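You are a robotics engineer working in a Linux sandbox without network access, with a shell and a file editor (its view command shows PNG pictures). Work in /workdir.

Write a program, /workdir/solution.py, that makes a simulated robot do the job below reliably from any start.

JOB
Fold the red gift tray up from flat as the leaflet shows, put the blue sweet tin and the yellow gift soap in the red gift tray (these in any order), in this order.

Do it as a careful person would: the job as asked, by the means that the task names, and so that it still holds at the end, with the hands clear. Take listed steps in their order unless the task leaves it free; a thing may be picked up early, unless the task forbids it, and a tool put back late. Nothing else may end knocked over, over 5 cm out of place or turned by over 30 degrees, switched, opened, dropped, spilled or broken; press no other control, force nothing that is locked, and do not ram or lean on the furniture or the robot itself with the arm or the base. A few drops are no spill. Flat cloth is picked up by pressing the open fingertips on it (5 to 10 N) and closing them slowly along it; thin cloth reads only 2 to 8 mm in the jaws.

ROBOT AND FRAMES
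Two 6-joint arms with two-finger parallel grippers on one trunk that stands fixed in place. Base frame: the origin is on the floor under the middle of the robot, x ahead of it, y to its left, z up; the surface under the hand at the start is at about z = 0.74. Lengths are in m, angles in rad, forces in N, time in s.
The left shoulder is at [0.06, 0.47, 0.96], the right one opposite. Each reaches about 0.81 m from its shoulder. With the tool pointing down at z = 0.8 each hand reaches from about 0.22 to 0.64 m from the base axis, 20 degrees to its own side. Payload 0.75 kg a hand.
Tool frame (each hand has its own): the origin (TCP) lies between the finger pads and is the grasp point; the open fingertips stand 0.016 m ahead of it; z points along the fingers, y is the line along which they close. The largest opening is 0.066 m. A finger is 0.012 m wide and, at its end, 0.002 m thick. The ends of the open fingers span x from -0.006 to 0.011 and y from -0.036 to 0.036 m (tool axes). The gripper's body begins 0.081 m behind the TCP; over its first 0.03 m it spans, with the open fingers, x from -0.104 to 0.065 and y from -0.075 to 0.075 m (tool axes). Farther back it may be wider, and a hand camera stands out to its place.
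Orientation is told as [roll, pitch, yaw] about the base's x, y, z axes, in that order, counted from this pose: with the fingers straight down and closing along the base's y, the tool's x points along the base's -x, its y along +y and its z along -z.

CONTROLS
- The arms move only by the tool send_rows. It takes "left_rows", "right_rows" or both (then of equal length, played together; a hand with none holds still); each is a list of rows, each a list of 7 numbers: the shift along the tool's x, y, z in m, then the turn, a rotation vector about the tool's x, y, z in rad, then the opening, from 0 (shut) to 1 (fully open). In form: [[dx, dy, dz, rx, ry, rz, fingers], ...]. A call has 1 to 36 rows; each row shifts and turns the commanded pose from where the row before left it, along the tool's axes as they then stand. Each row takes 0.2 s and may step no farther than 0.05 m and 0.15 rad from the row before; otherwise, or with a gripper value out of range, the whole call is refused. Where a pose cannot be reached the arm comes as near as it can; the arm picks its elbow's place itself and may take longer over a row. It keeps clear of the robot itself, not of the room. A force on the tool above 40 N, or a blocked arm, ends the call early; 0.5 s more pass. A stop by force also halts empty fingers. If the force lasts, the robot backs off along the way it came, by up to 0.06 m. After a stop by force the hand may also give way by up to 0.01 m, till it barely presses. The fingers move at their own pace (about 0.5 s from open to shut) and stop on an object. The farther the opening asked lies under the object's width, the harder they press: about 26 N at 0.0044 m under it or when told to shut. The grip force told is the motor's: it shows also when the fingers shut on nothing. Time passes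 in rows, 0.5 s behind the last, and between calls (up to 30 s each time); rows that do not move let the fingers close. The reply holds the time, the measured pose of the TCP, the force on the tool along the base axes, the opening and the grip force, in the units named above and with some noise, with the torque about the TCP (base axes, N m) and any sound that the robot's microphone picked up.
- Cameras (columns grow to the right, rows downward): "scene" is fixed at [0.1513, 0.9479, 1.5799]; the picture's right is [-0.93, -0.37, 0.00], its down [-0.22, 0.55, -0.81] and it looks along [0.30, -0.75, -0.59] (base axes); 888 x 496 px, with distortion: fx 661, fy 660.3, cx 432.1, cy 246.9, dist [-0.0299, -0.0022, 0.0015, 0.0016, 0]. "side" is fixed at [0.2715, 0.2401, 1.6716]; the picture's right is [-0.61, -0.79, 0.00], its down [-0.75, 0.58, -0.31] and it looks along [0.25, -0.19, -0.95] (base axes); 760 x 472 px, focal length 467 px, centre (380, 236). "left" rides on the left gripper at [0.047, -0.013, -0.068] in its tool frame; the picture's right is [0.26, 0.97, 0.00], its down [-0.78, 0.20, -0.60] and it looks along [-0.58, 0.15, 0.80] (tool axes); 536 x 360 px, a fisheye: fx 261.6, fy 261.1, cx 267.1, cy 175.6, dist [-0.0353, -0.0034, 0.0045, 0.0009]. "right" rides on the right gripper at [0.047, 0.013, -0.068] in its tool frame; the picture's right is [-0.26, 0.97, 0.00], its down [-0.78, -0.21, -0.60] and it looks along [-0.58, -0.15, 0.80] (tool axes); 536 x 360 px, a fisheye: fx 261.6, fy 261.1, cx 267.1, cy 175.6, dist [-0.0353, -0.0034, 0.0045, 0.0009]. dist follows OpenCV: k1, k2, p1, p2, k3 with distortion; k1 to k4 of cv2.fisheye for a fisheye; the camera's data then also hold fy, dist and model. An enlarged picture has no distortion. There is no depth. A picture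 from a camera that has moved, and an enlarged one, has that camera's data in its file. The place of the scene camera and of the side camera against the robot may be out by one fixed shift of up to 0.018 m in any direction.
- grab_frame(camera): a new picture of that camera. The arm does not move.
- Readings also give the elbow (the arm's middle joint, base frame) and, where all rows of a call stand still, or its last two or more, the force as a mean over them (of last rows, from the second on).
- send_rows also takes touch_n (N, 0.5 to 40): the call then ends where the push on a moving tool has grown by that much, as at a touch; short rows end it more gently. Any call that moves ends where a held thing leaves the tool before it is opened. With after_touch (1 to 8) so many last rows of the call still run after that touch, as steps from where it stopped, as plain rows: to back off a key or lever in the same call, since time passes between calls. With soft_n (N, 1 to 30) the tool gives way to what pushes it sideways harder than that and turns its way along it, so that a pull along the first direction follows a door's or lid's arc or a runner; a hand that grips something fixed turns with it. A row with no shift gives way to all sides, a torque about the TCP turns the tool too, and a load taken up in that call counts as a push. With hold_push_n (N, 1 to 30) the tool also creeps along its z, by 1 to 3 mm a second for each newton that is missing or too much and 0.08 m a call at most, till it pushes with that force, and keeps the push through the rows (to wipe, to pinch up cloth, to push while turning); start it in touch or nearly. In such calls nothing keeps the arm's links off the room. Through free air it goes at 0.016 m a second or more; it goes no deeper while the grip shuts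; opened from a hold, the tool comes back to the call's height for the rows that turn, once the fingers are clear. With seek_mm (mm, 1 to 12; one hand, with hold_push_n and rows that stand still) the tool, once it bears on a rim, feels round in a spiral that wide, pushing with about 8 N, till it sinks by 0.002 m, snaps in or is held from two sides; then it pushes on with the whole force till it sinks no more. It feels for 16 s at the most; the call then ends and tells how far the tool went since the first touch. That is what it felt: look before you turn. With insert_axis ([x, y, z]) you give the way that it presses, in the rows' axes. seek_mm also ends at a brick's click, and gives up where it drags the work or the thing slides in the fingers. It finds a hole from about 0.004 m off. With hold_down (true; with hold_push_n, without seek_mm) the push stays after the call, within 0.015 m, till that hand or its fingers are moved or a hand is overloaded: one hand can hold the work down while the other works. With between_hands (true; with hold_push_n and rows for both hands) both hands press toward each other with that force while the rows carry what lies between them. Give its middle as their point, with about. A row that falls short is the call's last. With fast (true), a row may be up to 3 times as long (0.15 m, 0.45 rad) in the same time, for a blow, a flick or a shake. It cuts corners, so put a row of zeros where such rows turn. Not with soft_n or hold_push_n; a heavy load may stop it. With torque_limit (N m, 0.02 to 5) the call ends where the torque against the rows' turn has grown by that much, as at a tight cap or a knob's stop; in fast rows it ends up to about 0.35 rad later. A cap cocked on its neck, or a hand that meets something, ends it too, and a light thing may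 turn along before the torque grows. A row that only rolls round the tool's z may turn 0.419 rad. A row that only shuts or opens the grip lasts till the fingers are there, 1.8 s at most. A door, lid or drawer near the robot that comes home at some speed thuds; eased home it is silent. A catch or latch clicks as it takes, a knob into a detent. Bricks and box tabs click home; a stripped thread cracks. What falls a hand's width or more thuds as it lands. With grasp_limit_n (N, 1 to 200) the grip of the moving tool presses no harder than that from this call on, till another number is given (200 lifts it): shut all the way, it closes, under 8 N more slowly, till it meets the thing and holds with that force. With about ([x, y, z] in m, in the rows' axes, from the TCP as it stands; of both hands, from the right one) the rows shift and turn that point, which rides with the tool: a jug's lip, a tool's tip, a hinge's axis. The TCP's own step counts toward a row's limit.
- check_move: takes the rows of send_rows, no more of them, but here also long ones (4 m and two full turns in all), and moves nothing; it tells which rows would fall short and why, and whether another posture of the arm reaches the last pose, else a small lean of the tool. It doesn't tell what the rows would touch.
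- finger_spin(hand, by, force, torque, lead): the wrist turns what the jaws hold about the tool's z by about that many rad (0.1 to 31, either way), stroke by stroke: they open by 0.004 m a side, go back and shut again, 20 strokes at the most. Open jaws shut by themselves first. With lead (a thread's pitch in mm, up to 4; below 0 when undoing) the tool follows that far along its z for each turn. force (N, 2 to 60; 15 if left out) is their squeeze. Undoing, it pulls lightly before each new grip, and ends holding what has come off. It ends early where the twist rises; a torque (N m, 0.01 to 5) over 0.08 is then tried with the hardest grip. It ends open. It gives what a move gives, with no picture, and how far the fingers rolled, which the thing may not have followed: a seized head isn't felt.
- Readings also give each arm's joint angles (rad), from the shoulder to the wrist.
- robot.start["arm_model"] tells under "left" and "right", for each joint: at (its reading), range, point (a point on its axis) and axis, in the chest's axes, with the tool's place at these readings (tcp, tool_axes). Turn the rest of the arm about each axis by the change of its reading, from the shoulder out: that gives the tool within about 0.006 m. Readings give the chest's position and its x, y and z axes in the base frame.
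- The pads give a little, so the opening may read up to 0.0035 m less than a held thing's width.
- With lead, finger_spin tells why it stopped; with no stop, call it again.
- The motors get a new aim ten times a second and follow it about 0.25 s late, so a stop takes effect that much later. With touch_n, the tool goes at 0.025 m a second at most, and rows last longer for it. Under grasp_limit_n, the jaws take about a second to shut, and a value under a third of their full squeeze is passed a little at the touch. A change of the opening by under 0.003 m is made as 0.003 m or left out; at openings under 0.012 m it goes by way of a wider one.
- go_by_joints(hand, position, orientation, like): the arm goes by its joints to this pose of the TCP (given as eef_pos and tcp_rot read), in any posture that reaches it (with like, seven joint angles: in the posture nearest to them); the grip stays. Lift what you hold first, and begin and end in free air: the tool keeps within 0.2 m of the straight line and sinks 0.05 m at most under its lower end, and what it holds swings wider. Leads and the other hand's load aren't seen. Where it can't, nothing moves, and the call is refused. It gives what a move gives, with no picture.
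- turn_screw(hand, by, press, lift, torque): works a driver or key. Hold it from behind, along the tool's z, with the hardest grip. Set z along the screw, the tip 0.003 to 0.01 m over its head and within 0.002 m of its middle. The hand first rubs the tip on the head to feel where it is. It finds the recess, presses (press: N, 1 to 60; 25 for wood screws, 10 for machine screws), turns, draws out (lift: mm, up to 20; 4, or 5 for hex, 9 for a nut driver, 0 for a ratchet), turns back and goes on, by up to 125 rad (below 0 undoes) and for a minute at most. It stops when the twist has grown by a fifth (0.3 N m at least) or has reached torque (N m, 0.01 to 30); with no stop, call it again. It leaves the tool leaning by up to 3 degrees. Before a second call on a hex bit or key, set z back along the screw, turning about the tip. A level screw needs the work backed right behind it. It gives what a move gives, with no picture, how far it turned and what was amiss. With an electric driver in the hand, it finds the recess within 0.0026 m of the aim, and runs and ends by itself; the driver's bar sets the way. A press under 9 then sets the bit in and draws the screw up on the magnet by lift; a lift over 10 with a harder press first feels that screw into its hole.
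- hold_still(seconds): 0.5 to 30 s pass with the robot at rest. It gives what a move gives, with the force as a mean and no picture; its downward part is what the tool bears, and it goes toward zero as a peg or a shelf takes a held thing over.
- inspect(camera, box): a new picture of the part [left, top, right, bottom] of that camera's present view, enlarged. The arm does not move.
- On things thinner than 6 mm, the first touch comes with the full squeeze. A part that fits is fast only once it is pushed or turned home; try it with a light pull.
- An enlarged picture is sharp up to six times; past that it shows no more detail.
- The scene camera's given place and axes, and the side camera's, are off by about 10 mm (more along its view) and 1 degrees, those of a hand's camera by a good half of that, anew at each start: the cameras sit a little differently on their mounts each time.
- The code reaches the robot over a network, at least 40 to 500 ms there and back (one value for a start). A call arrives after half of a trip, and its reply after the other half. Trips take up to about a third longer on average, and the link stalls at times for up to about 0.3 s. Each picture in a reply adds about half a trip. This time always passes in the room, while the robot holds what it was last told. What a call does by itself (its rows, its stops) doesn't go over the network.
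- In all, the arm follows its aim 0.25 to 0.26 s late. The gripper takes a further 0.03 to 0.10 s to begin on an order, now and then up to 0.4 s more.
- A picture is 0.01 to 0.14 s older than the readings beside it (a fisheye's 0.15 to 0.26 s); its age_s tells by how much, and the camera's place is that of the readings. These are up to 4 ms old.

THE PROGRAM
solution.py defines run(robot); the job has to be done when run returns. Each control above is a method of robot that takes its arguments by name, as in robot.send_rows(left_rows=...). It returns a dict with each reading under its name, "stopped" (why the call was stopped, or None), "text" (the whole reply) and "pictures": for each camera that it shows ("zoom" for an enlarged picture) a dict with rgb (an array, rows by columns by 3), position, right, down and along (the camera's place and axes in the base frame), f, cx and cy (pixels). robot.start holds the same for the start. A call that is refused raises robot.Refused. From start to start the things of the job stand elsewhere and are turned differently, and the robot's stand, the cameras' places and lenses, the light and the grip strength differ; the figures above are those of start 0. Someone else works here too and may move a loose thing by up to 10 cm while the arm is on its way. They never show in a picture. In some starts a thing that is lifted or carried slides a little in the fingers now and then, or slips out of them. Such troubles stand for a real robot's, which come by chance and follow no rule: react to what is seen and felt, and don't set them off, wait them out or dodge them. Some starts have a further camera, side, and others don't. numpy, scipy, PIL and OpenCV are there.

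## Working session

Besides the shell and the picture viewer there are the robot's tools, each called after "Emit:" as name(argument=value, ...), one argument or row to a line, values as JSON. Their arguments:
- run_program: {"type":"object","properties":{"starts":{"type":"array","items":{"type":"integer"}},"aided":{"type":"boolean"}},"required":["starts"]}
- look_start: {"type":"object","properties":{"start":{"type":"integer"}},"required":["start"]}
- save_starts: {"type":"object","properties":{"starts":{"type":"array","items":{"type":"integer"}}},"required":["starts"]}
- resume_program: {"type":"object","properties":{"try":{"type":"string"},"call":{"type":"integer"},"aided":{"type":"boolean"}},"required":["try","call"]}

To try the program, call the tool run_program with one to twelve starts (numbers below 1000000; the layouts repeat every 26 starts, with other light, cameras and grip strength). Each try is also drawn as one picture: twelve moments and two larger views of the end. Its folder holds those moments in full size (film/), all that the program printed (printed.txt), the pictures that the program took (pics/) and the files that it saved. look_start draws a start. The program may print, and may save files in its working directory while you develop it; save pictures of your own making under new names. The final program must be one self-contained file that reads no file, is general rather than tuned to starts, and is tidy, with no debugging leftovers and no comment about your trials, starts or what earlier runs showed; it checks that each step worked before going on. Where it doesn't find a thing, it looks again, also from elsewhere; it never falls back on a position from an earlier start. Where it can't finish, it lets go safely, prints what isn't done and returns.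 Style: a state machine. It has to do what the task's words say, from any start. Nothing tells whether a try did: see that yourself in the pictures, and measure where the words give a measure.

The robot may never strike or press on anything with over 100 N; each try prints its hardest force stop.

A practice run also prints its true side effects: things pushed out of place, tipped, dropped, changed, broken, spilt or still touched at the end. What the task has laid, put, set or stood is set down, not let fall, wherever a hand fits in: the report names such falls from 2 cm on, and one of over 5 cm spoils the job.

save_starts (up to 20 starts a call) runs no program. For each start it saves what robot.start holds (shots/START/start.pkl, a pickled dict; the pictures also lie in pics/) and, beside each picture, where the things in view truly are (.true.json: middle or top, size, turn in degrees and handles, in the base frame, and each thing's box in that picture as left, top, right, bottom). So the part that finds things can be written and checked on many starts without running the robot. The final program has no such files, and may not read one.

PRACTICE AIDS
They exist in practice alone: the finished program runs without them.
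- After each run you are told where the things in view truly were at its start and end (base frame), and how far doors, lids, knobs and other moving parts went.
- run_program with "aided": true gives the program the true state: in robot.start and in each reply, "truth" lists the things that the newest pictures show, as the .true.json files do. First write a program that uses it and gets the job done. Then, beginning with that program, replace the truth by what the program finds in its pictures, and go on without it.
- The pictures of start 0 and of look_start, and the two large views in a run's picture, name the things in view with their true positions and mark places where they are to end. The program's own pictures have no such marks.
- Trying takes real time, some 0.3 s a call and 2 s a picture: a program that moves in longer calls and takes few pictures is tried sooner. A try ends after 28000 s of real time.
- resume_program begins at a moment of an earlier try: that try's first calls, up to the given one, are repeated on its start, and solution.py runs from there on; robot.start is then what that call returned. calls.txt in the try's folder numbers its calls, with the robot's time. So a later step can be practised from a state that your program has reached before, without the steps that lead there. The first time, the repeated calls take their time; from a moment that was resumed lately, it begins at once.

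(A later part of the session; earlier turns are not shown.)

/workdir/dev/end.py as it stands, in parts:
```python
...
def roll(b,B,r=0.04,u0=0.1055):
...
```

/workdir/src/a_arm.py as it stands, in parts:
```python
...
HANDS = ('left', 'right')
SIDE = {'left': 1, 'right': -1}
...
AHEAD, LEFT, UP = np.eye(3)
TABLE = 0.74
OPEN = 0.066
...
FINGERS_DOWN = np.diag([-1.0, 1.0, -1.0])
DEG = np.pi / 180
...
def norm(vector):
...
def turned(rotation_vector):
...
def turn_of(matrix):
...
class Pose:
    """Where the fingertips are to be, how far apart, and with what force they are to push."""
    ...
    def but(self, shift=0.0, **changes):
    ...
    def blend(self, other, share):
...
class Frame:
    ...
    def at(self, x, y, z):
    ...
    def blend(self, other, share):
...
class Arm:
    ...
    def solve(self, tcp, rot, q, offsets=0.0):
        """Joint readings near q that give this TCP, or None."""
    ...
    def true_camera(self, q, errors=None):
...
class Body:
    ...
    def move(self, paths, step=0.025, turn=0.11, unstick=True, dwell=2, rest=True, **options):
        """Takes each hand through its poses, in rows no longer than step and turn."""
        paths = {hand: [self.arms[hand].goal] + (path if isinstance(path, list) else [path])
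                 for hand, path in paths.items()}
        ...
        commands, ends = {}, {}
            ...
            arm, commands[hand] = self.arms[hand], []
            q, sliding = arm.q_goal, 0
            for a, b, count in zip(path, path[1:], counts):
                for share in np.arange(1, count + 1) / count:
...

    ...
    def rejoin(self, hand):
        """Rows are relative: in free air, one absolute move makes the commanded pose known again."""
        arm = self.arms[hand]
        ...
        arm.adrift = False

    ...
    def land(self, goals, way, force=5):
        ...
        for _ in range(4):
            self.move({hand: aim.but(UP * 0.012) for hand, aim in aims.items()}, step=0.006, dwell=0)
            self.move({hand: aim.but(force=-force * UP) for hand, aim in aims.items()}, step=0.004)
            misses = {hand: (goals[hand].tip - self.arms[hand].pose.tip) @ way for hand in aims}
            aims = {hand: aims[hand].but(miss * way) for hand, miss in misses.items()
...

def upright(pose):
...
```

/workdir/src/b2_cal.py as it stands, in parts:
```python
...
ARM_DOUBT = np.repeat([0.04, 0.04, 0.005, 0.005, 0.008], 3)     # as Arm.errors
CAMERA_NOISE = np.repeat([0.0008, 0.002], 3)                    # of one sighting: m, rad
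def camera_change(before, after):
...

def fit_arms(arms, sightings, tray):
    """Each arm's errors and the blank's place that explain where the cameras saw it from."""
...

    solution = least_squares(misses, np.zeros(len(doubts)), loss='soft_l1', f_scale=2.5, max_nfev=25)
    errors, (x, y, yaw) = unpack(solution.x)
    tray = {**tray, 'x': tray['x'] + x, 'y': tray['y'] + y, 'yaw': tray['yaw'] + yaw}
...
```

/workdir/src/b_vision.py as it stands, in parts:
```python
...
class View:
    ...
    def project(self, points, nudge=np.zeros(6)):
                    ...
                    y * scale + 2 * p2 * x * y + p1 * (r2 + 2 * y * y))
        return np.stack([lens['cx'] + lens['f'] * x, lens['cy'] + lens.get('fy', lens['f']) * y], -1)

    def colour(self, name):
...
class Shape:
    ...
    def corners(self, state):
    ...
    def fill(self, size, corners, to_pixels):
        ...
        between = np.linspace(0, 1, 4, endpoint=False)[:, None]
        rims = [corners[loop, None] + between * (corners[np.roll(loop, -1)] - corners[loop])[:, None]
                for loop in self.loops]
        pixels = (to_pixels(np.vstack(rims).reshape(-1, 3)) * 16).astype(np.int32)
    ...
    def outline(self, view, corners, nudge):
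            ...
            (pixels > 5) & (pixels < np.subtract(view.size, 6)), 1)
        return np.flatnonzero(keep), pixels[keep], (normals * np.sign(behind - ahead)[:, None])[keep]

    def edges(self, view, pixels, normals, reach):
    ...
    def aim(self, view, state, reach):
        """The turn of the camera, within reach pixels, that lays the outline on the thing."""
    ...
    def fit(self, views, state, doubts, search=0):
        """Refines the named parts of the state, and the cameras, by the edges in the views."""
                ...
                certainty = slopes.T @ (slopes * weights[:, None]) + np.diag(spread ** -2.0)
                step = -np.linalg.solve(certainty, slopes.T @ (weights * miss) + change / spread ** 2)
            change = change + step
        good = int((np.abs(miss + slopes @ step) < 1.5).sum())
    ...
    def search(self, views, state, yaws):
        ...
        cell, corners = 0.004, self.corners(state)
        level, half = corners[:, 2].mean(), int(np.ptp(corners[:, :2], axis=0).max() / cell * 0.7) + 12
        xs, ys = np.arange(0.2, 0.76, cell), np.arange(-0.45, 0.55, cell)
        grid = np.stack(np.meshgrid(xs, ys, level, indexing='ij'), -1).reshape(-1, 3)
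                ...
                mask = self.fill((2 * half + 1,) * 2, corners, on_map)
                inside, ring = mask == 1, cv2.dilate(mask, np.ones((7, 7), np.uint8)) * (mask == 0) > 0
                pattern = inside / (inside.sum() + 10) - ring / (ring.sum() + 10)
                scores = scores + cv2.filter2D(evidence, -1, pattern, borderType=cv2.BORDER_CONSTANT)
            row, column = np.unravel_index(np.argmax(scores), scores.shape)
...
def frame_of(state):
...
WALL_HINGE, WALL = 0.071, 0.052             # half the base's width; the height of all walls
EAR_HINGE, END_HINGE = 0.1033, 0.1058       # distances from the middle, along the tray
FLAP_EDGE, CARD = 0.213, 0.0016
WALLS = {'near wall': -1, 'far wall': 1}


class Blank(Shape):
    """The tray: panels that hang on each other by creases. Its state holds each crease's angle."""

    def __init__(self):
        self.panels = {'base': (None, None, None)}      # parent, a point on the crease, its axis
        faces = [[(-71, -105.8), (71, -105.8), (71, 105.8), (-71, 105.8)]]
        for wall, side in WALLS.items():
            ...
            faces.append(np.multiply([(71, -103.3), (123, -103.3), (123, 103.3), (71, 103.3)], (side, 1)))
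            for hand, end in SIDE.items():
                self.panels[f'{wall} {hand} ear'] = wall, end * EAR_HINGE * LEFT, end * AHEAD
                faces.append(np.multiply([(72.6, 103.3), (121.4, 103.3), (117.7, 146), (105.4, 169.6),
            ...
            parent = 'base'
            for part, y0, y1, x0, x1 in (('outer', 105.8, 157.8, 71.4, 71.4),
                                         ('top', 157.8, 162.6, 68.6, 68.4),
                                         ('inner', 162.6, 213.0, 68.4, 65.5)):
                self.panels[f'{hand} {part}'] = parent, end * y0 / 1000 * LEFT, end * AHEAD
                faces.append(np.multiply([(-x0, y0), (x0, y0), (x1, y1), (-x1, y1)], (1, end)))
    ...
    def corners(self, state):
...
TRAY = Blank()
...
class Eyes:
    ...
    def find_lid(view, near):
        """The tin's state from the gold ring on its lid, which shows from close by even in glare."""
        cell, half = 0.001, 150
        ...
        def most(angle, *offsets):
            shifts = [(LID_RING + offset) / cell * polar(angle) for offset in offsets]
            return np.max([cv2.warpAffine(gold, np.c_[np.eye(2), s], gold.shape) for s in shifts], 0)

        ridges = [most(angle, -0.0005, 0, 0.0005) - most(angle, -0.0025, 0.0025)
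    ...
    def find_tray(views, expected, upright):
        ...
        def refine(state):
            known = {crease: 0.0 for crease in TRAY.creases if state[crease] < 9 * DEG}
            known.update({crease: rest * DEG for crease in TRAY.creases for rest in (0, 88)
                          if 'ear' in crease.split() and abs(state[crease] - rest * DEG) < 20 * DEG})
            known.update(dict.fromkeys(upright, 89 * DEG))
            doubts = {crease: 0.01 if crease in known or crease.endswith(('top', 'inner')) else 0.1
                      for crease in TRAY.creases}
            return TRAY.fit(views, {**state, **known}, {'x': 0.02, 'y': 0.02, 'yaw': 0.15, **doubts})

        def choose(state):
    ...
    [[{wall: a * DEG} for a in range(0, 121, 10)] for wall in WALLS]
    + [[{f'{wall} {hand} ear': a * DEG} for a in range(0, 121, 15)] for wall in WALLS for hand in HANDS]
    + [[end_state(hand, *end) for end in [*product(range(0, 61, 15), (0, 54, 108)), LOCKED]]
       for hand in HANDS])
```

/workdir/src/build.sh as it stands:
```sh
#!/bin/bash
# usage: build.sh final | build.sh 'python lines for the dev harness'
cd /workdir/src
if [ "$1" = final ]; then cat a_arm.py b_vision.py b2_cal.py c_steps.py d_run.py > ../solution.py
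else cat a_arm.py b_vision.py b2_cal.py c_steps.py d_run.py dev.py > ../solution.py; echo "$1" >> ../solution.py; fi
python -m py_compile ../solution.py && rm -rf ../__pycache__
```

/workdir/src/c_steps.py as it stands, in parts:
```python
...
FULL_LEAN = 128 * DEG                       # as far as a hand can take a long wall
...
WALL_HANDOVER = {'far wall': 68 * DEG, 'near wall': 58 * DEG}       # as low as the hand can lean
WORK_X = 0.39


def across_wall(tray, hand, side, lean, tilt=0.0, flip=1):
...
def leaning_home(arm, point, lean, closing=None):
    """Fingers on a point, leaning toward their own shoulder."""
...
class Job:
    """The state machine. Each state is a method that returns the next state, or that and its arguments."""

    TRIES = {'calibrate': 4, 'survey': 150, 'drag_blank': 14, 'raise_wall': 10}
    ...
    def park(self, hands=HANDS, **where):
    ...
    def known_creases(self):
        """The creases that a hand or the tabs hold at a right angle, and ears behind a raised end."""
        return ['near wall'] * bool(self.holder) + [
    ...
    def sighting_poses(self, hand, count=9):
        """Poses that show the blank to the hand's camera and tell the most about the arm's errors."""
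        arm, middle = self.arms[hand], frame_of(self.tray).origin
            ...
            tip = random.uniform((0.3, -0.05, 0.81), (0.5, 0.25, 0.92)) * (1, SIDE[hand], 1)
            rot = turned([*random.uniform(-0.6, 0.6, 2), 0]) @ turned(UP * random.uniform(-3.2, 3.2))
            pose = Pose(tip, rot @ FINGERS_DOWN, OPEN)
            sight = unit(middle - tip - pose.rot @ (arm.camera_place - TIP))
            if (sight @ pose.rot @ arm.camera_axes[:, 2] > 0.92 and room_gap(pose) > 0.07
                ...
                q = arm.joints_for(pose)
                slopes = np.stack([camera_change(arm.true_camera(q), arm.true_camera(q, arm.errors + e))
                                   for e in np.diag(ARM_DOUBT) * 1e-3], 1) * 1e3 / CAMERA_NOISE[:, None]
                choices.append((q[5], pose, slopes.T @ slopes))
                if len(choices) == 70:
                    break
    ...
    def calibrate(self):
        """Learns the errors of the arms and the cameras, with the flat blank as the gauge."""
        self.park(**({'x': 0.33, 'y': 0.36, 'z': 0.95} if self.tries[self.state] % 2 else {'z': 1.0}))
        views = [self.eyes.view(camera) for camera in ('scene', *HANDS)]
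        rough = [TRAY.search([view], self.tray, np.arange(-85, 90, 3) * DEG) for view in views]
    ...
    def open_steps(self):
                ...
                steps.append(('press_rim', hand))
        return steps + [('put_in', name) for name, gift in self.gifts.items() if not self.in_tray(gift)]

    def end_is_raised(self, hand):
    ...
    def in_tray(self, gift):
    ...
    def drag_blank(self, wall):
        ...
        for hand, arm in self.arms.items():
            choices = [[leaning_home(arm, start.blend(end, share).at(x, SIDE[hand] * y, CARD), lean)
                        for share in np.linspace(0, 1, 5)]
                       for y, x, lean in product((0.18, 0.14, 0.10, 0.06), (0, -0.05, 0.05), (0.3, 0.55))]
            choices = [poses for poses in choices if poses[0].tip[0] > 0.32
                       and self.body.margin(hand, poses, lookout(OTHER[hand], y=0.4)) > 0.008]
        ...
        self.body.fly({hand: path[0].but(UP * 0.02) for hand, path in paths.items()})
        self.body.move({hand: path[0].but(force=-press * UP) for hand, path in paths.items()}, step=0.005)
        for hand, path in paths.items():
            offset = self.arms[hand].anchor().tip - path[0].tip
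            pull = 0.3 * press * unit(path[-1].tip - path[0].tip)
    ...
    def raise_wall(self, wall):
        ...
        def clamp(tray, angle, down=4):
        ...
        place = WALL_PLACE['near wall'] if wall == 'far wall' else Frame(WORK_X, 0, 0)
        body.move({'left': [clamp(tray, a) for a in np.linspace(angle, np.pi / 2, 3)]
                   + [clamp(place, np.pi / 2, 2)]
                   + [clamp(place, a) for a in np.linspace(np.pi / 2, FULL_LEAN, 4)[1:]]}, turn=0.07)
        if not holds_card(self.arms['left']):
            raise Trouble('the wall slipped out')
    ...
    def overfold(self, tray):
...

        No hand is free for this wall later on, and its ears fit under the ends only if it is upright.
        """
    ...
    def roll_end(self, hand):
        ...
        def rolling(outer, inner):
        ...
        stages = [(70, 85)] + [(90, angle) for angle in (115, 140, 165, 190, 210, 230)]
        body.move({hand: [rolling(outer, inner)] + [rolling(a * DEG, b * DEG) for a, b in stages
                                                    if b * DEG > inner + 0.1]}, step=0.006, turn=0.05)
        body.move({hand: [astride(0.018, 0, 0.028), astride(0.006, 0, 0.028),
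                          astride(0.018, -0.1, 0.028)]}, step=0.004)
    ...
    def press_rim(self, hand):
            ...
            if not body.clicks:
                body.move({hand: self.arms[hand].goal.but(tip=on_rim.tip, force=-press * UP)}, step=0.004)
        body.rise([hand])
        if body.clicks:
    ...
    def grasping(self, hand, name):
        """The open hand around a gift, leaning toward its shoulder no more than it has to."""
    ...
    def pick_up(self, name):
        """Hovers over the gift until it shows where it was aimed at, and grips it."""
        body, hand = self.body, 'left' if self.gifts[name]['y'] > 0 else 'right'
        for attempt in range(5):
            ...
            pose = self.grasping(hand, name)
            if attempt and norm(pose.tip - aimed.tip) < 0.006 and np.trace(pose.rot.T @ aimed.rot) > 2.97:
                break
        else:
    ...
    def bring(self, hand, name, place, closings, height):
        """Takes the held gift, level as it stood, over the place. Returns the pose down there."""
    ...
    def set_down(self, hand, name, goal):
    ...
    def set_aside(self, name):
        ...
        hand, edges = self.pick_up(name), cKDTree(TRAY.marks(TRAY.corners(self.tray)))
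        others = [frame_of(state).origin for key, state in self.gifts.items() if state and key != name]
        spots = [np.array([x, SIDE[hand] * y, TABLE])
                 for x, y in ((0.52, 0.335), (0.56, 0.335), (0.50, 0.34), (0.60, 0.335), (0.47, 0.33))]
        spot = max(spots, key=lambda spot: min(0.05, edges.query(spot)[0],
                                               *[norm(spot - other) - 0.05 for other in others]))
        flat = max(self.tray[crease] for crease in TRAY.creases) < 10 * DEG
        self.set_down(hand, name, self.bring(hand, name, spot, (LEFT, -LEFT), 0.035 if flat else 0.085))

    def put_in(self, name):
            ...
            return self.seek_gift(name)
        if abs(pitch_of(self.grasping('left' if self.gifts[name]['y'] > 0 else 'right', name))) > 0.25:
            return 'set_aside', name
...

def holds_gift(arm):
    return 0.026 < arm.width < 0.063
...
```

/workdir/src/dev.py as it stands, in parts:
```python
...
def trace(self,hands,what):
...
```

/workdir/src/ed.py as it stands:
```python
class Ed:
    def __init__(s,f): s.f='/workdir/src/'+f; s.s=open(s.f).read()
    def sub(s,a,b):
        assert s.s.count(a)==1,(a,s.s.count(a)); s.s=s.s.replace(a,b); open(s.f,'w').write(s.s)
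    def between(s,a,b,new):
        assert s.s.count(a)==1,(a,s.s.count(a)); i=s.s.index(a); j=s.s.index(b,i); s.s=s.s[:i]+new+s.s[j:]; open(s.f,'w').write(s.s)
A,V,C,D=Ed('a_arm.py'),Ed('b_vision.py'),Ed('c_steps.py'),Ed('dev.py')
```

```bash
cd /workdir/src; cat > e.py <<'E'
from ed import *
A.sub('"""Rows are relative: in free air, one absolute move makes the commanded pose known again."""','"""Rows are relative; one absolute move in free air makes the commanded pose known."""')
A.sub("""            self.move({hand: aim.but(UP * 0.012) for hand, aim in aims.items()}, step=0.006, dwell=0)
""","""            self.move({hand: aim.but(UP * 0.012) for hand, aim in aims.items()},
                      step=0.006, dwell=0)
""")
A.sub("            q, sliding = arm.q_goal, 0\n","            q = arm.q_goal\n")
V.sub("""        return np.stack([lens['cx'] + lens['f'] * x, lens['cy'] + lens.get('fy', lens['f']) * y], -1)
""","""        focal = lens['f'], lens.get('fy', lens['f'])
        return np.stack([x, y], -1) * focal + (lens['cx'], lens['cy'])
""")
V.sub("""        rims = [corners[loop, None] + between * (corners[np.roll(loop, -1)] - corners[loop])[:, None]
""","""        rims = [(1 - between) * corners[loop, None] + between * corners[np.roll(loop, -1), None]
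""")
V.sub("""        return np.flatnonzero(keep), pixels[keep], (normals * np.sign(behind - ahead)[:, None])[keep]
""","""        outward = normals * np.sign(behind - ahead)[:, None]
        return np.flatnonzero(keep), pixels[keep], outward[keep]
""")
V.sub("""                step = -np.linalg.solve(certainty, slopes.T @ (weights * miss) + change / spread ** 2)
""","""                pull = slopes.T @ (weights * miss) + change / spread ** 2
                step = -np.linalg.solve(certainty, pull)
""")
V.sub("""        level, half = corners[:, 2].mean(), int(np.ptp(corners[:, :2], axis=0).max() / cell * 0.7) + 12
""","""        level = corners[:, 2].mean()
        half = int(np.ptp(corners[:, :2], axis=0).max() / cell * 0.7) + 12
""")
V.sub("""                inside, ring = mask == 1, cv2.dilate(mask, np.ones((7, 7), np.uint8)) * (mask == 0) > 0
""","""                inside, ring = mask == 1, cv2.dilate(mask, np.ones((7, 7))) * (mask == 0) > 0
""")
V.sub("scores = scores + cv2.filter2D(","scores += cv2.filter2D(")
V.between("        faces = [[(-71, -105.8)","        for hand, end in SIDE.items():\n            parent = 'base'","""        faces = [BASE_OUTLINE]
        for wall, side in WALLS.items():
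            self.panels[wall] = 'base', side * WALL_HINGE * AHEAD, -side * LEFT
            faces.append(np.multiply(WALL_OUTLINE, (side, 1)))
            for hand, end in SIDE.items():
                self.panels[f'{wall} {hand} ear'] = wall, end * EAR_HINGE * LEFT, end * AHEAD
                faces.append(np.multiply(EAR_OUTLINE, (side, end)))
""")
V.sub("""            for part, y0, y1, x0, x1 in (('outer', 105.8, 157.8, 71.4, 71.4),
                                         ('top', 157.8, 162.6, 68.6, 68.4),
                                         ('inner', 162.6, 213.0, 68.4, 65.5)):
""","""            for part, (y0, y1, x0, x1) in END_PANELS.items():
""")
V.sub("""WALLS = {'near wall': -1, 'far wall': 1}
""","""WALLS = {'near wall': -1, 'far wall': 1}
# The panels of the flat blank, in mm; an end's panels by their two creases and half widths.
BASE_OUTLINE = [(-71, -105.8), (71, -105.8), (71, 105.8), (-71, 105.8)]
WALL_OUTLINE = [(71, -103.3), (123, -103.3), (123, 103.3), (71, 103.3)]
EAR_OUTLINE = [(72.6, 103.3), (121.4, 103.3), (117.7, 146), (105.4, 169.6), (76.5, 169.6),
               (73, 165.5)]
END_PANELS = {'outer': (105.8, 157.8, 71.4, 71.4), 'top': (157.8, 162.6, 68.6, 68.4),
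              'inner': (162.6, 213.0, 68.4, 65.5)}
""")
V.sub('''"""The tin's state from the gold ring on its lid, which shows from close by even in glare."""''','''"""The tin's state from the gold ring on its lid, which shows close by even in glare."""''')
V.sub("""            return np.max([cv2.warpAffine(gold, np.c_[np.eye(2), s], gold.shape) for s in shifts], 0)
""","""            return np.max([cv2.warpAffine(gold, np.c_[np.eye(2), shift], gold.shape)
                           for shift in shifts], 0)
""")
V.sub("""            known.update({crease: rest * DEG for crease in TRAY.creases for rest in (0, 88)
                          if 'ear' in crease.split() and abs(state[crease] - rest * DEG) < 20 * DEG})
""","""            known.update({ear: rest for ear, rest in product(EARS, (0, 88 * DEG))
                          if abs(state[ear] - rest) < 20 * DEG})
""")
V.sub("""            return TRAY.fit(views, {**state, **known}, {'x': 0.02, 'y': 0.02, 'yaw': 0.15, **doubts})
""","""            doubts.update(x=0.02, y=0.02, yaw=0.15)
            return TRAY.fit(views, {**state, **known}, doubts)
""")
V.sub("""    + [[{f'{wall} {hand} ear': a * DEG} for a in range(0, 121, 15)] for wall in WALLS for hand in HANDS]
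""","""    + [[{ear: a * DEG} for a in range(0, 121, 15)] for ear in EARS]
""")
V.sub("""WALLS = {'near wall': -1, 'far wall': 1}
""","""WALLS = {'near wall': -1, 'far wall': 1}
EARS = [f'{wall} {hand} ear' for wall in WALLS for hand in HANDS]
""")
B=Ed('b2_cal.py')
B.sub("""    solution = least_squares(misses, np.zeros(len(doubts)), loss='soft_l1', f_scale=2.5, max_nfev=25)
""","""    solution = least_squares(misses, 0 * doubts, loss='soft_l1', f_scale=2.5, max_nfev=25)
""")
C.sub('''    """The state machine. Each state is a method that returns the next state, or that and its arguments."""
''','''    """The state machine. A state is a method's name with its arguments.

    The method returns the next state, or None to go back to 'survey', which checks the result.
    """
''')
C.sub('"""The creases that a hand or the tabs hold at a right angle, and ears behind a raised end."""','"""The creases that a hand, the tabs or a raised end keep at a right angle."""')
C.sub('''"""Poses that show the blank to the hand's camera and tell the most about the arm's errors."""''','''"""Poses that show the blank to the hand's camera and tell most about the arm's errors."""''')
C.sub("""            rot = turned([*random.uniform(-0.6, 0.6, 2), 0]) @ turned(UP * random.uniform(-3.2, 3.2))
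            pose = Pose(tip, rot @ FINGERS_DOWN, OPEN)
""","""            lean = turned([*random.uniform(-0.6, 0.6, 2), 0])
            pose = Pose(tip, lean @ turned(UP * random.uniform(-3.2, 3.2)) @ FINGERS_DOWN, OPEN)
""")
C.sub("""                slopes = np.stack([camera_change(arm.true_camera(q), arm.true_camera(q, arm.errors + e))
                                   for e in np.diag(ARM_DOUBT) * 1e-3], 1) * 1e3 / CAMERA_NOISE[:, None]
                choices.append((q[5], pose, slopes.T @ slopes))
""","""                choices.append((q[5], pose, sighting_worth(arm, q)))
""")
B.sub("""def fit_arms(""","""def sighting_worth(arm, q):
    \"\"\"The information matrix of one sighting, for errors in units of their doubt.\"\"\"
    camera = arm.true_camera(q)
    slopes = np.array([camera_change(camera, arm.true_camera(q, arm.errors + 1e-3 * error))
                       for error in np.diag(ARM_DOUBT)]) * 1e3 / CAMERA_NOISE
    return slopes @ slopes.T


def fit_arms(""")
C.sub("""        self.park(**({'x': 0.33, 'y': 0.36, 'z': 0.95} if self.tries[self.state] % 2 else {'z': 1.0}))
""","""        if self.tries[self.state] % 2:
            self.park(x=0.33, y=0.36, z=0.95)
        else:
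            self.park(z=1.0)
""")
C.sub("""        return steps + [('put_in', name) for name, gift in self.gifts.items() if not self.in_tray(gift)]
""","""        outside = [name for name, gift in self.gifts.items() if not self.in_tray(gift)]
        return steps + [('put_in', name) for name in outside]
""")
C.sub("""            choices = [[leaning_home(arm, start.blend(end, share).at(x, SIDE[hand] * y, CARD), lean)
                        for share in np.linspace(0, 1, 5)]
                       for y, x, lean in product((0.18, 0.14, 0.10, 0.06), (0, -0.05, 0.05), (0.3, 0.55))]
""","""            touches = product((0.18, 0.14, 0.10, 0.06), (0, -0.05, 0.05), (0.3, 0.55))
            choices = [[leaning_home(arm, start.blend(end, share).at(x, SIDE[hand] * y, CARD), lean)
                        for share in np.linspace(0, 1, 5)] for y, x, lean in touches]
""")
C.sub("""        self.body.move({hand: path[0].but(force=-press * UP) for hand, path in paths.items()}, step=0.005)
""","""        self.body.move({hand: path[0].but(force=-press * UP) for hand, path in paths.items()},
                       step=0.005)
""")
C.sub("""        body.move({'left': [clamp(tray, a) for a in np.linspace(angle, np.pi / 2, 3)]
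                   + [clamp(place, np.pi / 2, 2)]
                   + [clamp(place, a) for a in np.linspace(np.pi / 2, FULL_LEAN, 4)[1:]]}, turn=0.07)
""","""        rising = [clamp(tray, a) for a in np.linspace(angle, np.pi / 2, 3)]
        leaning = [clamp(place, a) for a in np.linspace(np.pi / 2, FULL_LEAN, 4)[1:]]
        body.move({'left': [*rising, clamp(place, np.pi / 2, 2), *leaning]}, turn=0.07)
""")
C.sub("No hand is free for this wall later on, and its ears fit under the ends only if it is upright.","No hand is free for this wall later, and its ears fit under the ends only if it is upright.")
C.sub("""        body.move({hand: [rolling(outer, inner)] + [rolling(a * DEG, b * DEG) for a, b in stages
                                                    if b * DEG > inner + 0.1]}, step=0.006, turn=0.05)
""","""        roll = [rolling(a * DEG, b * DEG) for a, b in stages if b * DEG > inner + 0.1]
        body.move({hand: [rolling(outer, inner), *roll]}, step=0.006, turn=0.05)
""")
C.sub("""                body.move({hand: self.arms[hand].goal.but(tip=on_rim.tip, force=-press * UP)}, step=0.004)
""","""                body.move({hand: on_rim.but(force=-press * UP)}, step=0.004)
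""")
C.sub("""            if attempt and norm(pose.tip - aimed.tip) < 0.006 and np.trace(pose.rot.T @ aimed.rot) > 2.97:
""","""            if (attempt and norm(pose.tip - aimed.tip) < 0.006
                    and norm(turn_of(pose.rot.T @ aimed.rot)) < 10 * DEG):
""")
C.sub("""        others = [frame_of(state).origin for key, state in self.gifts.items() if state and key != name]
        spots = [np.array([x, SIDE[hand] * y, TABLE])
                 for x, y in ((0.52, 0.335), (0.56, 0.335), (0.50, 0.34), (0.60, 0.335), (0.47, 0.33))]
""","""        others = [frame_of(gift).origin for key, gift in self.gifts.items() if gift and key != name]
        spots = [np.array([x, SIDE[hand] * y, TABLE]) for x, y in SIDE_SPOTS]
""")
C.sub("""        self.set_down(hand, name, self.bring(hand, name, spot, (LEFT, -LEFT), 0.035 if flat else 0.085))
""","""        goal = self.bring(hand, name, spot, (LEFT, -LEFT), 0.035 if flat else 0.085)
        self.set_down(hand, name, goal)
""")
C.sub("WORK_X = 0.39\n","WORK_X = 0.39\nSIDE_SPOTS = (0.52, 0.335), (0.56, 0.335), (0.50, 0.34), (0.60, 0.335), (0.47, 0.33)\n")
C.sub("""self.grasping('left' if self.gifts[name]['y'] > 0 else 'right', name))) > 0.25:""","""self.grasping(nearer_hand(self.gifts[name]), name))) > 0.25:""")
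C.sub("""self.body, 'left' if self.gifts[name]['y'] > 0 else 'right'""","""self.body, nearer_hand(self.gifts[name])""")
C.sub("""def holds_gift(arm):""","""def nearer_hand(gift):
    return 'left' if gift['y'] > 0 else 'right'


def holds_gift(arm):""")
E
python e.py && ./build.sh final; python lint.py; awk 'length>100{print FILENAME":"FNR": "$0}' a_arm.py b_vision.py b2_cal.py c_steps.py; cat mock.py | head -45; python tv9.py "[]" ../runs/074_start11/look*
```

```text
long lines 0 of 1598
"""kinematic stand-in with flat-shaded pictures. usage: mock.py LAYOUT"""
import sys,os,pickle,json,glob,numpy as np,cv2
os.makedirs('/tmp/mock',exist_ok=True); os.chdir('/tmp/mock')
G={'__name__':'sol'}; exec(compile(open('/workdir/solution.py').read(),'solution.py','exec'),G); globals().update({k:v for k,v in G.items() if k not in('print','__name__')})
L=int(sys.argv[1]); T={}
for f in glob.glob(f'/workdir/shots/{L}/pics/*.true.json'): T.update({x['name']:x for x in json.load(open(f))['things']})
stt=lambda n,d=0:dict(x=T[n]['centre'][0],y=T[n]['centre'][1],z=0,yaw=((T[n]['yaw']-d+90)%180-90)*DEG)
class Robot:
    class Refused(Exception): pass
    def __init__(s):
        s.start=pickle.load(open(f'/workdir/shots/{L}/start.pkl','rb')); s.r={k:v for k,v in s.start.items() if k not in('truth','pictures')}; s.r.update(text='',stopped=None); s.start.pop('truth',0)
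        s.A={h:Arm(s.start,h) for h in HANDS}; s.cmd={h:s.A[h].read for h in HANDS}; s.tray={**stt('red gift tray',90),**dict.fromkeys(TRAY.creases,0.)}; s.g={x.name:stt(x.name) for x in (TIN,SOAP)}; s.held={}
    def send_rows(s,**k):
        s.r=dict(s.r)
        for h in HANDS:
            if h+'_rows' not in k: continue
            a=s.A[h]; p,R=s.cmd[h]; assert 0<len(k[h+'_rows'])<=36
            for r in k[h+'_rows']:
                assert norm(r[:3])<=0.05 and norm(r[3:6])<=0.15
                p=p+R@r[:3]; R=R@turned(r[3:6]); q=a.solve(p,R,a.q)
                if q is None: G['print']('mock: row short',h,p)
                else: a.q=q
            s.cmd[h]=p,R; w=r[6]*OPEN; p=p+UP*max(0,TABLE-min((p+R@(TIP+[0,y*w/2,0]))[2] for y in (1,-1))); tip=p+R@TIP
            if abs(w-0.035)<1e-6 and h not in s.held:
                for n,g in s.g.items():
                    if norm(frame_of(g).origin-tip)<0.03: s.held[h]=n
            if h in s.held:
                s.g[s.held[h]].update(x=tip[0],y=tip[1],yaw=np.arctan2(R[1,0],R[0,0]))
                if w>0.06: del s.held[h]
            a.read=p,R; s.r[h+'_eef_pos']=list(p); s.r[h+'_tcp_rot']=list(Rotation.from_matrix(R@FINGERS_DOWN).as_euler('xyz')); s.r[h+'_joint angles']=list(np.insert(a.q,2,0)); s.r[h+'_gripper_width']=0.051 if h in s.held else max(w,0.0013)
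        s.r['time_s']+=0.6+0.2*len(next(v for n,v in k.items() if 'rows' in n)); return s.r
    def hold_still(s,seconds): s.r['time_s']+=seconds; return s.r
    def grab_frame(s,camera):
        P=dict(s.start['pictures'][camera]); job=DEV['job']
        if camera in HANDS:
            a=s.A[camera]; p,R=a.read; P['position']=p+R@a.camera_place; P['right'],P['down'],P['along']=(R@a.camera_axes).T
        if job.tries[('drag_blank',)] or job.tray['near wall']>0.5: s.tray=dict(job.tray)
        v=View(P,P['position'],camera_axes(P),None); im=np.full((v.size[1]*2,v.size[0]*2,3),225,np.uint8)
        for sh,S,c in ((TRAY,s.tray,(200,50,50)),(TIN,s.g[TIN.name],(20,60,150)),(SOAP,s.g[SOAP.name],(220,190,70))): im[sh.fill(im.shape[1::-1],sh.corners(S),lambda x:v.project(x)*2+0.5)>0]=c
        P['rgb']=cv2.resize(im,v.size,interpolation=cv2.INTER_AREA); return {'pictures':{camera:P},'text':'','stopped':None}
G['run'](Robot())
27
[[1.36 2.45 4.48 4.65]
 [0.22 0.41 0.61 0.62]
 [2.11 5.83 7.19 7.57]
 [0.6  0.98 2.31 2.61]]
[[  0.72   0.72   0.82   0.94]
 [168.   173.72 230.2  327.  ]]
074_start11/look0226 [  2.44   0.27   4.14   0.61   0.72 406.  ]
074_start11/look0375 [  3.97   0.2    2.78   0.77   0.73 322.  ]
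```

```bash
cd /workdir/src; ./build.sh "STOP=lambda j:DEV['t']>1800"
```

```text
(no output)
```

Emit:
run_program(
  starts=[0,1,15,16,18,19,20,21,22,23,24,25],
  aided=true,
)

```text
start 0: the program ran to its end; ended at 950 s after 389 calls; force stops 0; side effects: none; picture: runs/075_start0/film.png
truly, at the start (base frame, m): red gift tray middle [0.483, 0.043, 0.741], turned 62.0 degrees; blue sweet tin middle [0.573, 0.367, 0.76], turned 164.0 degrees; red gift tray inside top [0.48, 0.045, 0.742], turned 62.0 degrees; yellow gift soap middle [0.567, -0.242, 0.756], turned -6.0 degrees; red gift tray left inner wall middle [0.393, -0.123, 0.741], turned to 0.0 degrees (shut 90.0, open 0.0); red gift tray left back ear middle [0.335, -0.031, 0.741], turned to 0.0 degrees (shut 90.0, open 0.0); red gift tray left wall top middle [0.407, -0.098, 0.741], turned to 0.0 degrees (shut 90.0, open 0.0); red gift tray left outer wall middle [0.42, -0.073, 0.741], turned to 0.0 degrees (shut 90.0, open 0.0); red gift tray left front ear middle [0.503, -0.122, 0.741], turned to 0.0 degrees (shut 90.0, open 0.0); red gift tray back wall middle [0.398, 0.089, 0.741], turned to 0.0 degrees (shut 90.0, open 0.0); red gift tray right back ear middle [0.463, 0.207, 0.741], turned to 0.0 degrees (shut 90.0, open 0.0); red gift tray front wall middle [0.569, -0.004, 0.741], turned to 0.0 degrees (shut 90.0, open 0.0); red gift tray right outer wall middle [0.546, 0.159, 0.741], turned to 0.0 degrees (shut 90.0, open 0.0); red gift tray right wall top middle [0.559, 0.184, 0.741], turned to 0.0 degrees (shut 90.0, open 0.0); red gift tray right inner wall middle [0.573, 0.208, 0.741], turned to 0.0 degrees (shut 90.0, open 0.0)
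truly, at the end (base frame, m): red gift tray middle [0.389, -0.009, 0.741], turned 90.0 degrees; blue sweet tin middle [0.389, 0.037, 0.762], turned 84.0 degrees; red gift tray inside top [0.385, -0.009, 0.742], turned 90.0 degrees; yellow gift soap middle [0.39, -0.057, 0.758], turned 90.0 degrees; red gift tray left wall top middle [0.39, -0.113, 0.793], turned to 87.2 degrees (shut 90.0, open 0.0); red gift tray left back ear middle [0.351, -0.113, 0.766], turned to 89.6 degrees (shut 90.0, open 0.0); red gift tray right wall top middle [0.389, 0.095, 0.793], turned to 87.3 degrees (shut 90.0, open 0.0); red gift tray left outer wall middle [0.39, -0.115, 0.767], turned to 89.5 degrees (shut 90.0, open 0.0); red gift tray left inner wall middle [0.39, -0.11, 0.768], turned to 92.8 degrees (shut 90.0, open 0.0); red gift tray right back ear middle [0.349, 0.094, 0.766], turned to 89.6 degrees (shut 90.0, open 0.0); red gift tray right outer wall middle [0.389, 0.097, 0.767], turned to 89.5 degrees (shut 90.0, open 0.0); red gift tray right inner wall middle [0.389, 0.092, 0.768], turned to 91.9 degrees (shut 90.0, open 0.0); red gift tray left front ear middle [0.43, -0.113, 0.766], turned to 89.6 degrees (shut 90.0, open 0.0); red gift tray right front ear middle [0.428, 0.095, 0.766], turned to 89.6 degrees (shut 90.0, open 0.0); red gift tray back wall middle [0.318, -0.01, 0.767], turned to 89.2 degrees (shut 90.0, open 0.0); red gift tray front wall middle [0.461, -0.009, 0.767], turned to 89.3 degrees (shut 90.0, open 0.0)
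truly, parts that move: red gift tray left inner wall turns from 90 (shut) to 0 (open) degrees: 0 at the start, 0 to 105.7 on the way, 92.8 at the end; red gift tray left back ear turns from 90 (shut) to 0 (open) degrees: 0 at the start, 0 to 149.7 on the way, 89.6 at the end; red gift tray left wall top turns from 90 (shut) to 0 (open) degrees: 0 at the start, -0.2 to 104.1 on the way, 87.2 at the end; red gift tray left outer wall turns from 90 (shut) to 0 (open) degrees: 0 at the start, -0.2 to 90.5 on the way, 89.5 at the end; red gift tray left front ear turns from 90 (shut) to 0 (open) degrees: 0 at the start, -16 to 149.6 on the way, 89.6 at the end; red gift tray back wall turns from 90 (shut) to 0 (open) degrees: 0 at the start, -0.2 to 127 on the way, 89.2 at the end; red gift tray right back ear turns from 90 (shut) to 0 (open) degrees: 0 at the start, -0.7 to 148.6 on the way, 89.6 at the end; red gift tray front wall turns from 90 (shut) to 0 (open) degrees: 0 at the start, 0 to 145.6 on the way, 89.3 at the end

start 1: the program ran to its end; ended at 816 s after 336 calls; force stops 0; side effects: none; picture: runs/075_start1/film.png
truly, at the start (base frame, m): red gift tray middle [0.446, 0.099, 0.741], turned 52.0 degrees; blue sweet tin middle [0.534, 0.347, 0.76], turned -130.0 degrees; red gift tray inside top [0.443, 0.101, 0.742], turned 52.0 degrees; yellow gift soap middle [0.546, -0.254, 0.756], turned -120.0 degrees; red gift tray right back ear middle [0.456, 0.264, 0.741], turned to 0.0 degrees (shut 90.0, open 0.0); red gift tray right inner wall middle [0.563, 0.246, 0.741], turned to 0.0 degrees (shut 90.0, open 0.0); red gift tray right wall top middle [0.546, 0.224, 0.741], turned to 0.0 degrees (shut 90.0, open 0.0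); red gift tray left inner wall middle [0.329, -0.048, 0.741], turned to 0.0 degrees (shut 90.0, open 0.0); red gift tray right outer wall middle [0.528, 0.202, 0.741], turned to 0.0 degrees (shut 90.0, open 0.0); red gift tray left wall top middle [0.346, -0.027, 0.741], turned to 0.0 degrees (shut 90.0, open 0.0); red gift tray left outer wall middle [0.364, -0.004, 0.741], turned to 0.0 degrees (shut 90.0, open 0.0); red gift tray left front ear middle [0.437, -0.066, 0.741], turned to 0.0 degrees (shut 90.0, open 0.0); red gift tray left back ear middle [0.287, 0.053, 0.741], turned to 0.0 degrees (shut 90.0, open 0.0); red gift tray back wall middle [0.37, 0.159, 0.741], turned to 0.0 degrees (shut 90.0, open 0.0); red gift tray right front ear middle [0.605, 0.145, 0.741], turned to 0.0 degrees (shut 90.0, open 0.0); red gift tray front wall middle [0.522, 0.038, 0.741], turned to 0.0 degrees (shut 90.0, open 0.0)
truly, at the end (base frame, m): red gift tray middle [0.387, -0.013, 0.741], turned 90.0 degrees; blue sweet tin middle [0.386, 0.036, 0.762], turned 154.0 degrees; red gift tray inside top [0.383, -0.013, 0.742], turned 90.0 degrees; yellow gift soap middle [0.388, -0.06, 0.758], turned 90.0 degrees; red gift tray left wall top middle [0.387, -0.116, 0.793], turned to 87.2 degrees (shut 90.0, open 0.0); red gift tray left back ear middle [0.348, -0.116, 0.766], turned to 89.6 degrees (shut 90.0, open 0.0); red gift tray right wall top middle [0.386, 0.091, 0.793], turned to 87.4 degrees (shut 90.0, open 0.0); red gift tray left outer wall middle [0.387, -0.119, 0.767], turned to 89.5 degrees (shut 90.0, open 0.0); red gift tray left inner wall middle [0.387, -0.114, 0.768], turned to 92.9 degrees (shut 90.0, open 0.0); red gift tray right back ear middle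 [0.347, 0.091, 0.766], turned to 89.6 degrees (shut 90.0, open 0.0); red gift tray right outer wall middle [0.386, 0.093, 0.767], turned to 89.5 degrees (shut 90.0, open 0.0); red gift tray right inner wall middle [0.386, 0.089, 0.768], turned to 92.8 degrees (shut 90.0, open 0.0); red gift tray left front ear middle [0.427, -0.116, 0.766], turned to 89.6 degrees (shut 90.0, open 0.0); red gift tray right front ear middle [0.426, 0.091, 0.766], turned to 89.6 degrees (shut 90.0, open 0.0); red gift tray back wall middle [0.315, -0.013, 0.767], turned to 89.2 degrees (shut 90.0, open 0.0); red gift tray front wall middle [0.458, -0.012, 0.767], turned to 89.3 degrees (shut 90.0, open 0.0)
truly, parts that move: red gift tray right back ear turns from 90 (shut) to 0 (open) degrees: 0 at the start, -0.3 to 149.5 on the way, 89.6 at the end; red gift tray right inner wall turns from 90 (shut) to 0 (open) degrees: 0 at the start, 0 to 109.1 on the way, 92.8 at the end; red gift tray right wall top turns from 90 (shut) to 0 (open) degrees: 0 at the start, -0.3 to 103.8 on the way, 87.4 at the end; red gift tray left inner wall turns from 90 (shut) to 0 (open) degrees: 0 at the start, 0 to 107.8 on the way, 92.9 at the end; red gift tray right outer wall turns from 90 (shut) to 0 (open) degrees: 0 at the start, 0 to 90.5 on the way, 89.5 at the end; red gift tray left wall top turns from 90 (shut) to 0 (open) degrees: 0 at the start, -0.1 to 103.9 on the way, 87.2 at the end; red gift tray left outer wall turns from 90 (shut) to 0 (open) degrees: 0 at the start, 0 to 90.5 on the way, 89.5 at the end; red gift tray left front ear turns from 90 (shut) to 0 (open) degrees: 0 at the start, -14.5 to 148.9 on the way, 89.6 at the end

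start 15: the program ran to its end; ended at 881 s after 369 calls; force stops 0; side effects: none; picture: runs/075_start15/film.png
truly, at the start (base frame, m): red gift tray middle [0.423, -0.059, 0.741], turned 74.0 degrees; blue sweet tin middle [0.38, 0.304, 0.76], turned 111.0 degrees; red gift tray inside top [0.42, -0.058, 0.742], turned 74.0 degrees; yellow gift soap middle [0.556, -0.272, 0.756], turned 45.0 degrees; red gift tray right back ear middle [0.369, 0.097, 0.741], turned to 0.0 degrees (shut 90.0, open 0.0); red gift tray left outer wall middle [0.387, -0.186, 0.741], turned to 0.0 degrees (shut 90.0, open 0.0); red gift tray left wall top middle [0.379, -0.213, 0.741], turned to 0.0 degrees (shut 90.0, open 0.0); red gift tray left inner wall middle [0.371, -0.24, 0.741], turned to 0.0 degrees (shut 90.0, open 0.0); red gift tray left back ear middle [0.294, -0.162, 0.741], turned to 0.0 degrees (shut 90.0, open 0.0); red gift tray right outer wall middle [0.46, 0.068, 0.741], turned to 0.0 degrees (shut 90.0, open 0.0); red gift tray right wall top middle [0.468, 0.095, 0.741], turned to 0.0 degrees (shut 90.0, open 0.0); red gift tray back wall middle [0.33, -0.032, 0.741], turned to 0.0 degrees (shut 90.0, open 0.0); red gift tray left front ear middle [0.478, -0.215, 0.741], turned to 0.0 degrees (shut 90.0, open 0.0); red gift tray right inner wall middle [0.476, 0.122, 0.741], turned to 0.0 degrees (shut 90.0, open 0.0); red gift tray front wall middle [0.517, -0.086, 0.741], turned to 0.0 degrees (shut 90.0, open 0.0); red gift tray right front ear middle [0.553, 0.044, 0.741], turned to 0.0 degrees (shut 90.0, open 0.0)
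truly, at the end (base frame, m): red gift tray middle [0.381, -0.02, 0.741], turned 89.0 degrees; blue sweet tin middle [0.383, 0.029, 0.762], turned 63.0 degrees; red gift tray inside top [0.377, -0.02, 0.742], turned 89.0 degrees; yellow gift soap middle [0.381, -0.066, 0.758], turned 89.0 degrees; red gift tray left wall top middle [0.378, -0.124, 0.793], turned to 87.2 degrees (shut 90.0, open 0.0); red gift tray left back ear middle [0.338, -0.123, 0.766], turned to 89.6 degrees (shut 90.0, open 0.0); red gift tray left outer wall middle [0.378, -0.126, 0.767], turned to 89.5 degrees (shut 90.0, open 0.0); red gift tray left inner wall middle [0.378, -0.121, 0.768], turned to 93.1 degrees (shut 90.0, open 0.0); red gift tray right wall top middle [0.383, 0.084, 0.793], turned to 87.0 degrees (shut 90.0, open 0.0); red gift tray right back ear middle [0.344, 0.084, 0.766], turned to 89.6 degrees (shut 90.0, open 0.0); red gift tray left front ear middle [0.418, -0.125, 0.766], turned to 89.6 degrees (shut 90.0, open 0.0); red gift tray right outer wall middle [0.383, 0.086, 0.767], turned to 89.5 degrees (shut 90.0, open 0.0); red gift tray right inner wall middle [0.383, 0.081, 0.768], turned to 92.9 degrees (shut 90.0, open 0.0); red gift tray back wall middle [0.309, -0.018, 0.767], turned to 89.1 degrees (shut 90.0, open 0.0); red gift tray front wall middle [0.452, -0.022, 0.767], turned to 89.3 degrees (shut 90.0, open 0.0); ring pad middle [0.38, 0.555, 0.758], turned -90.0 degrees
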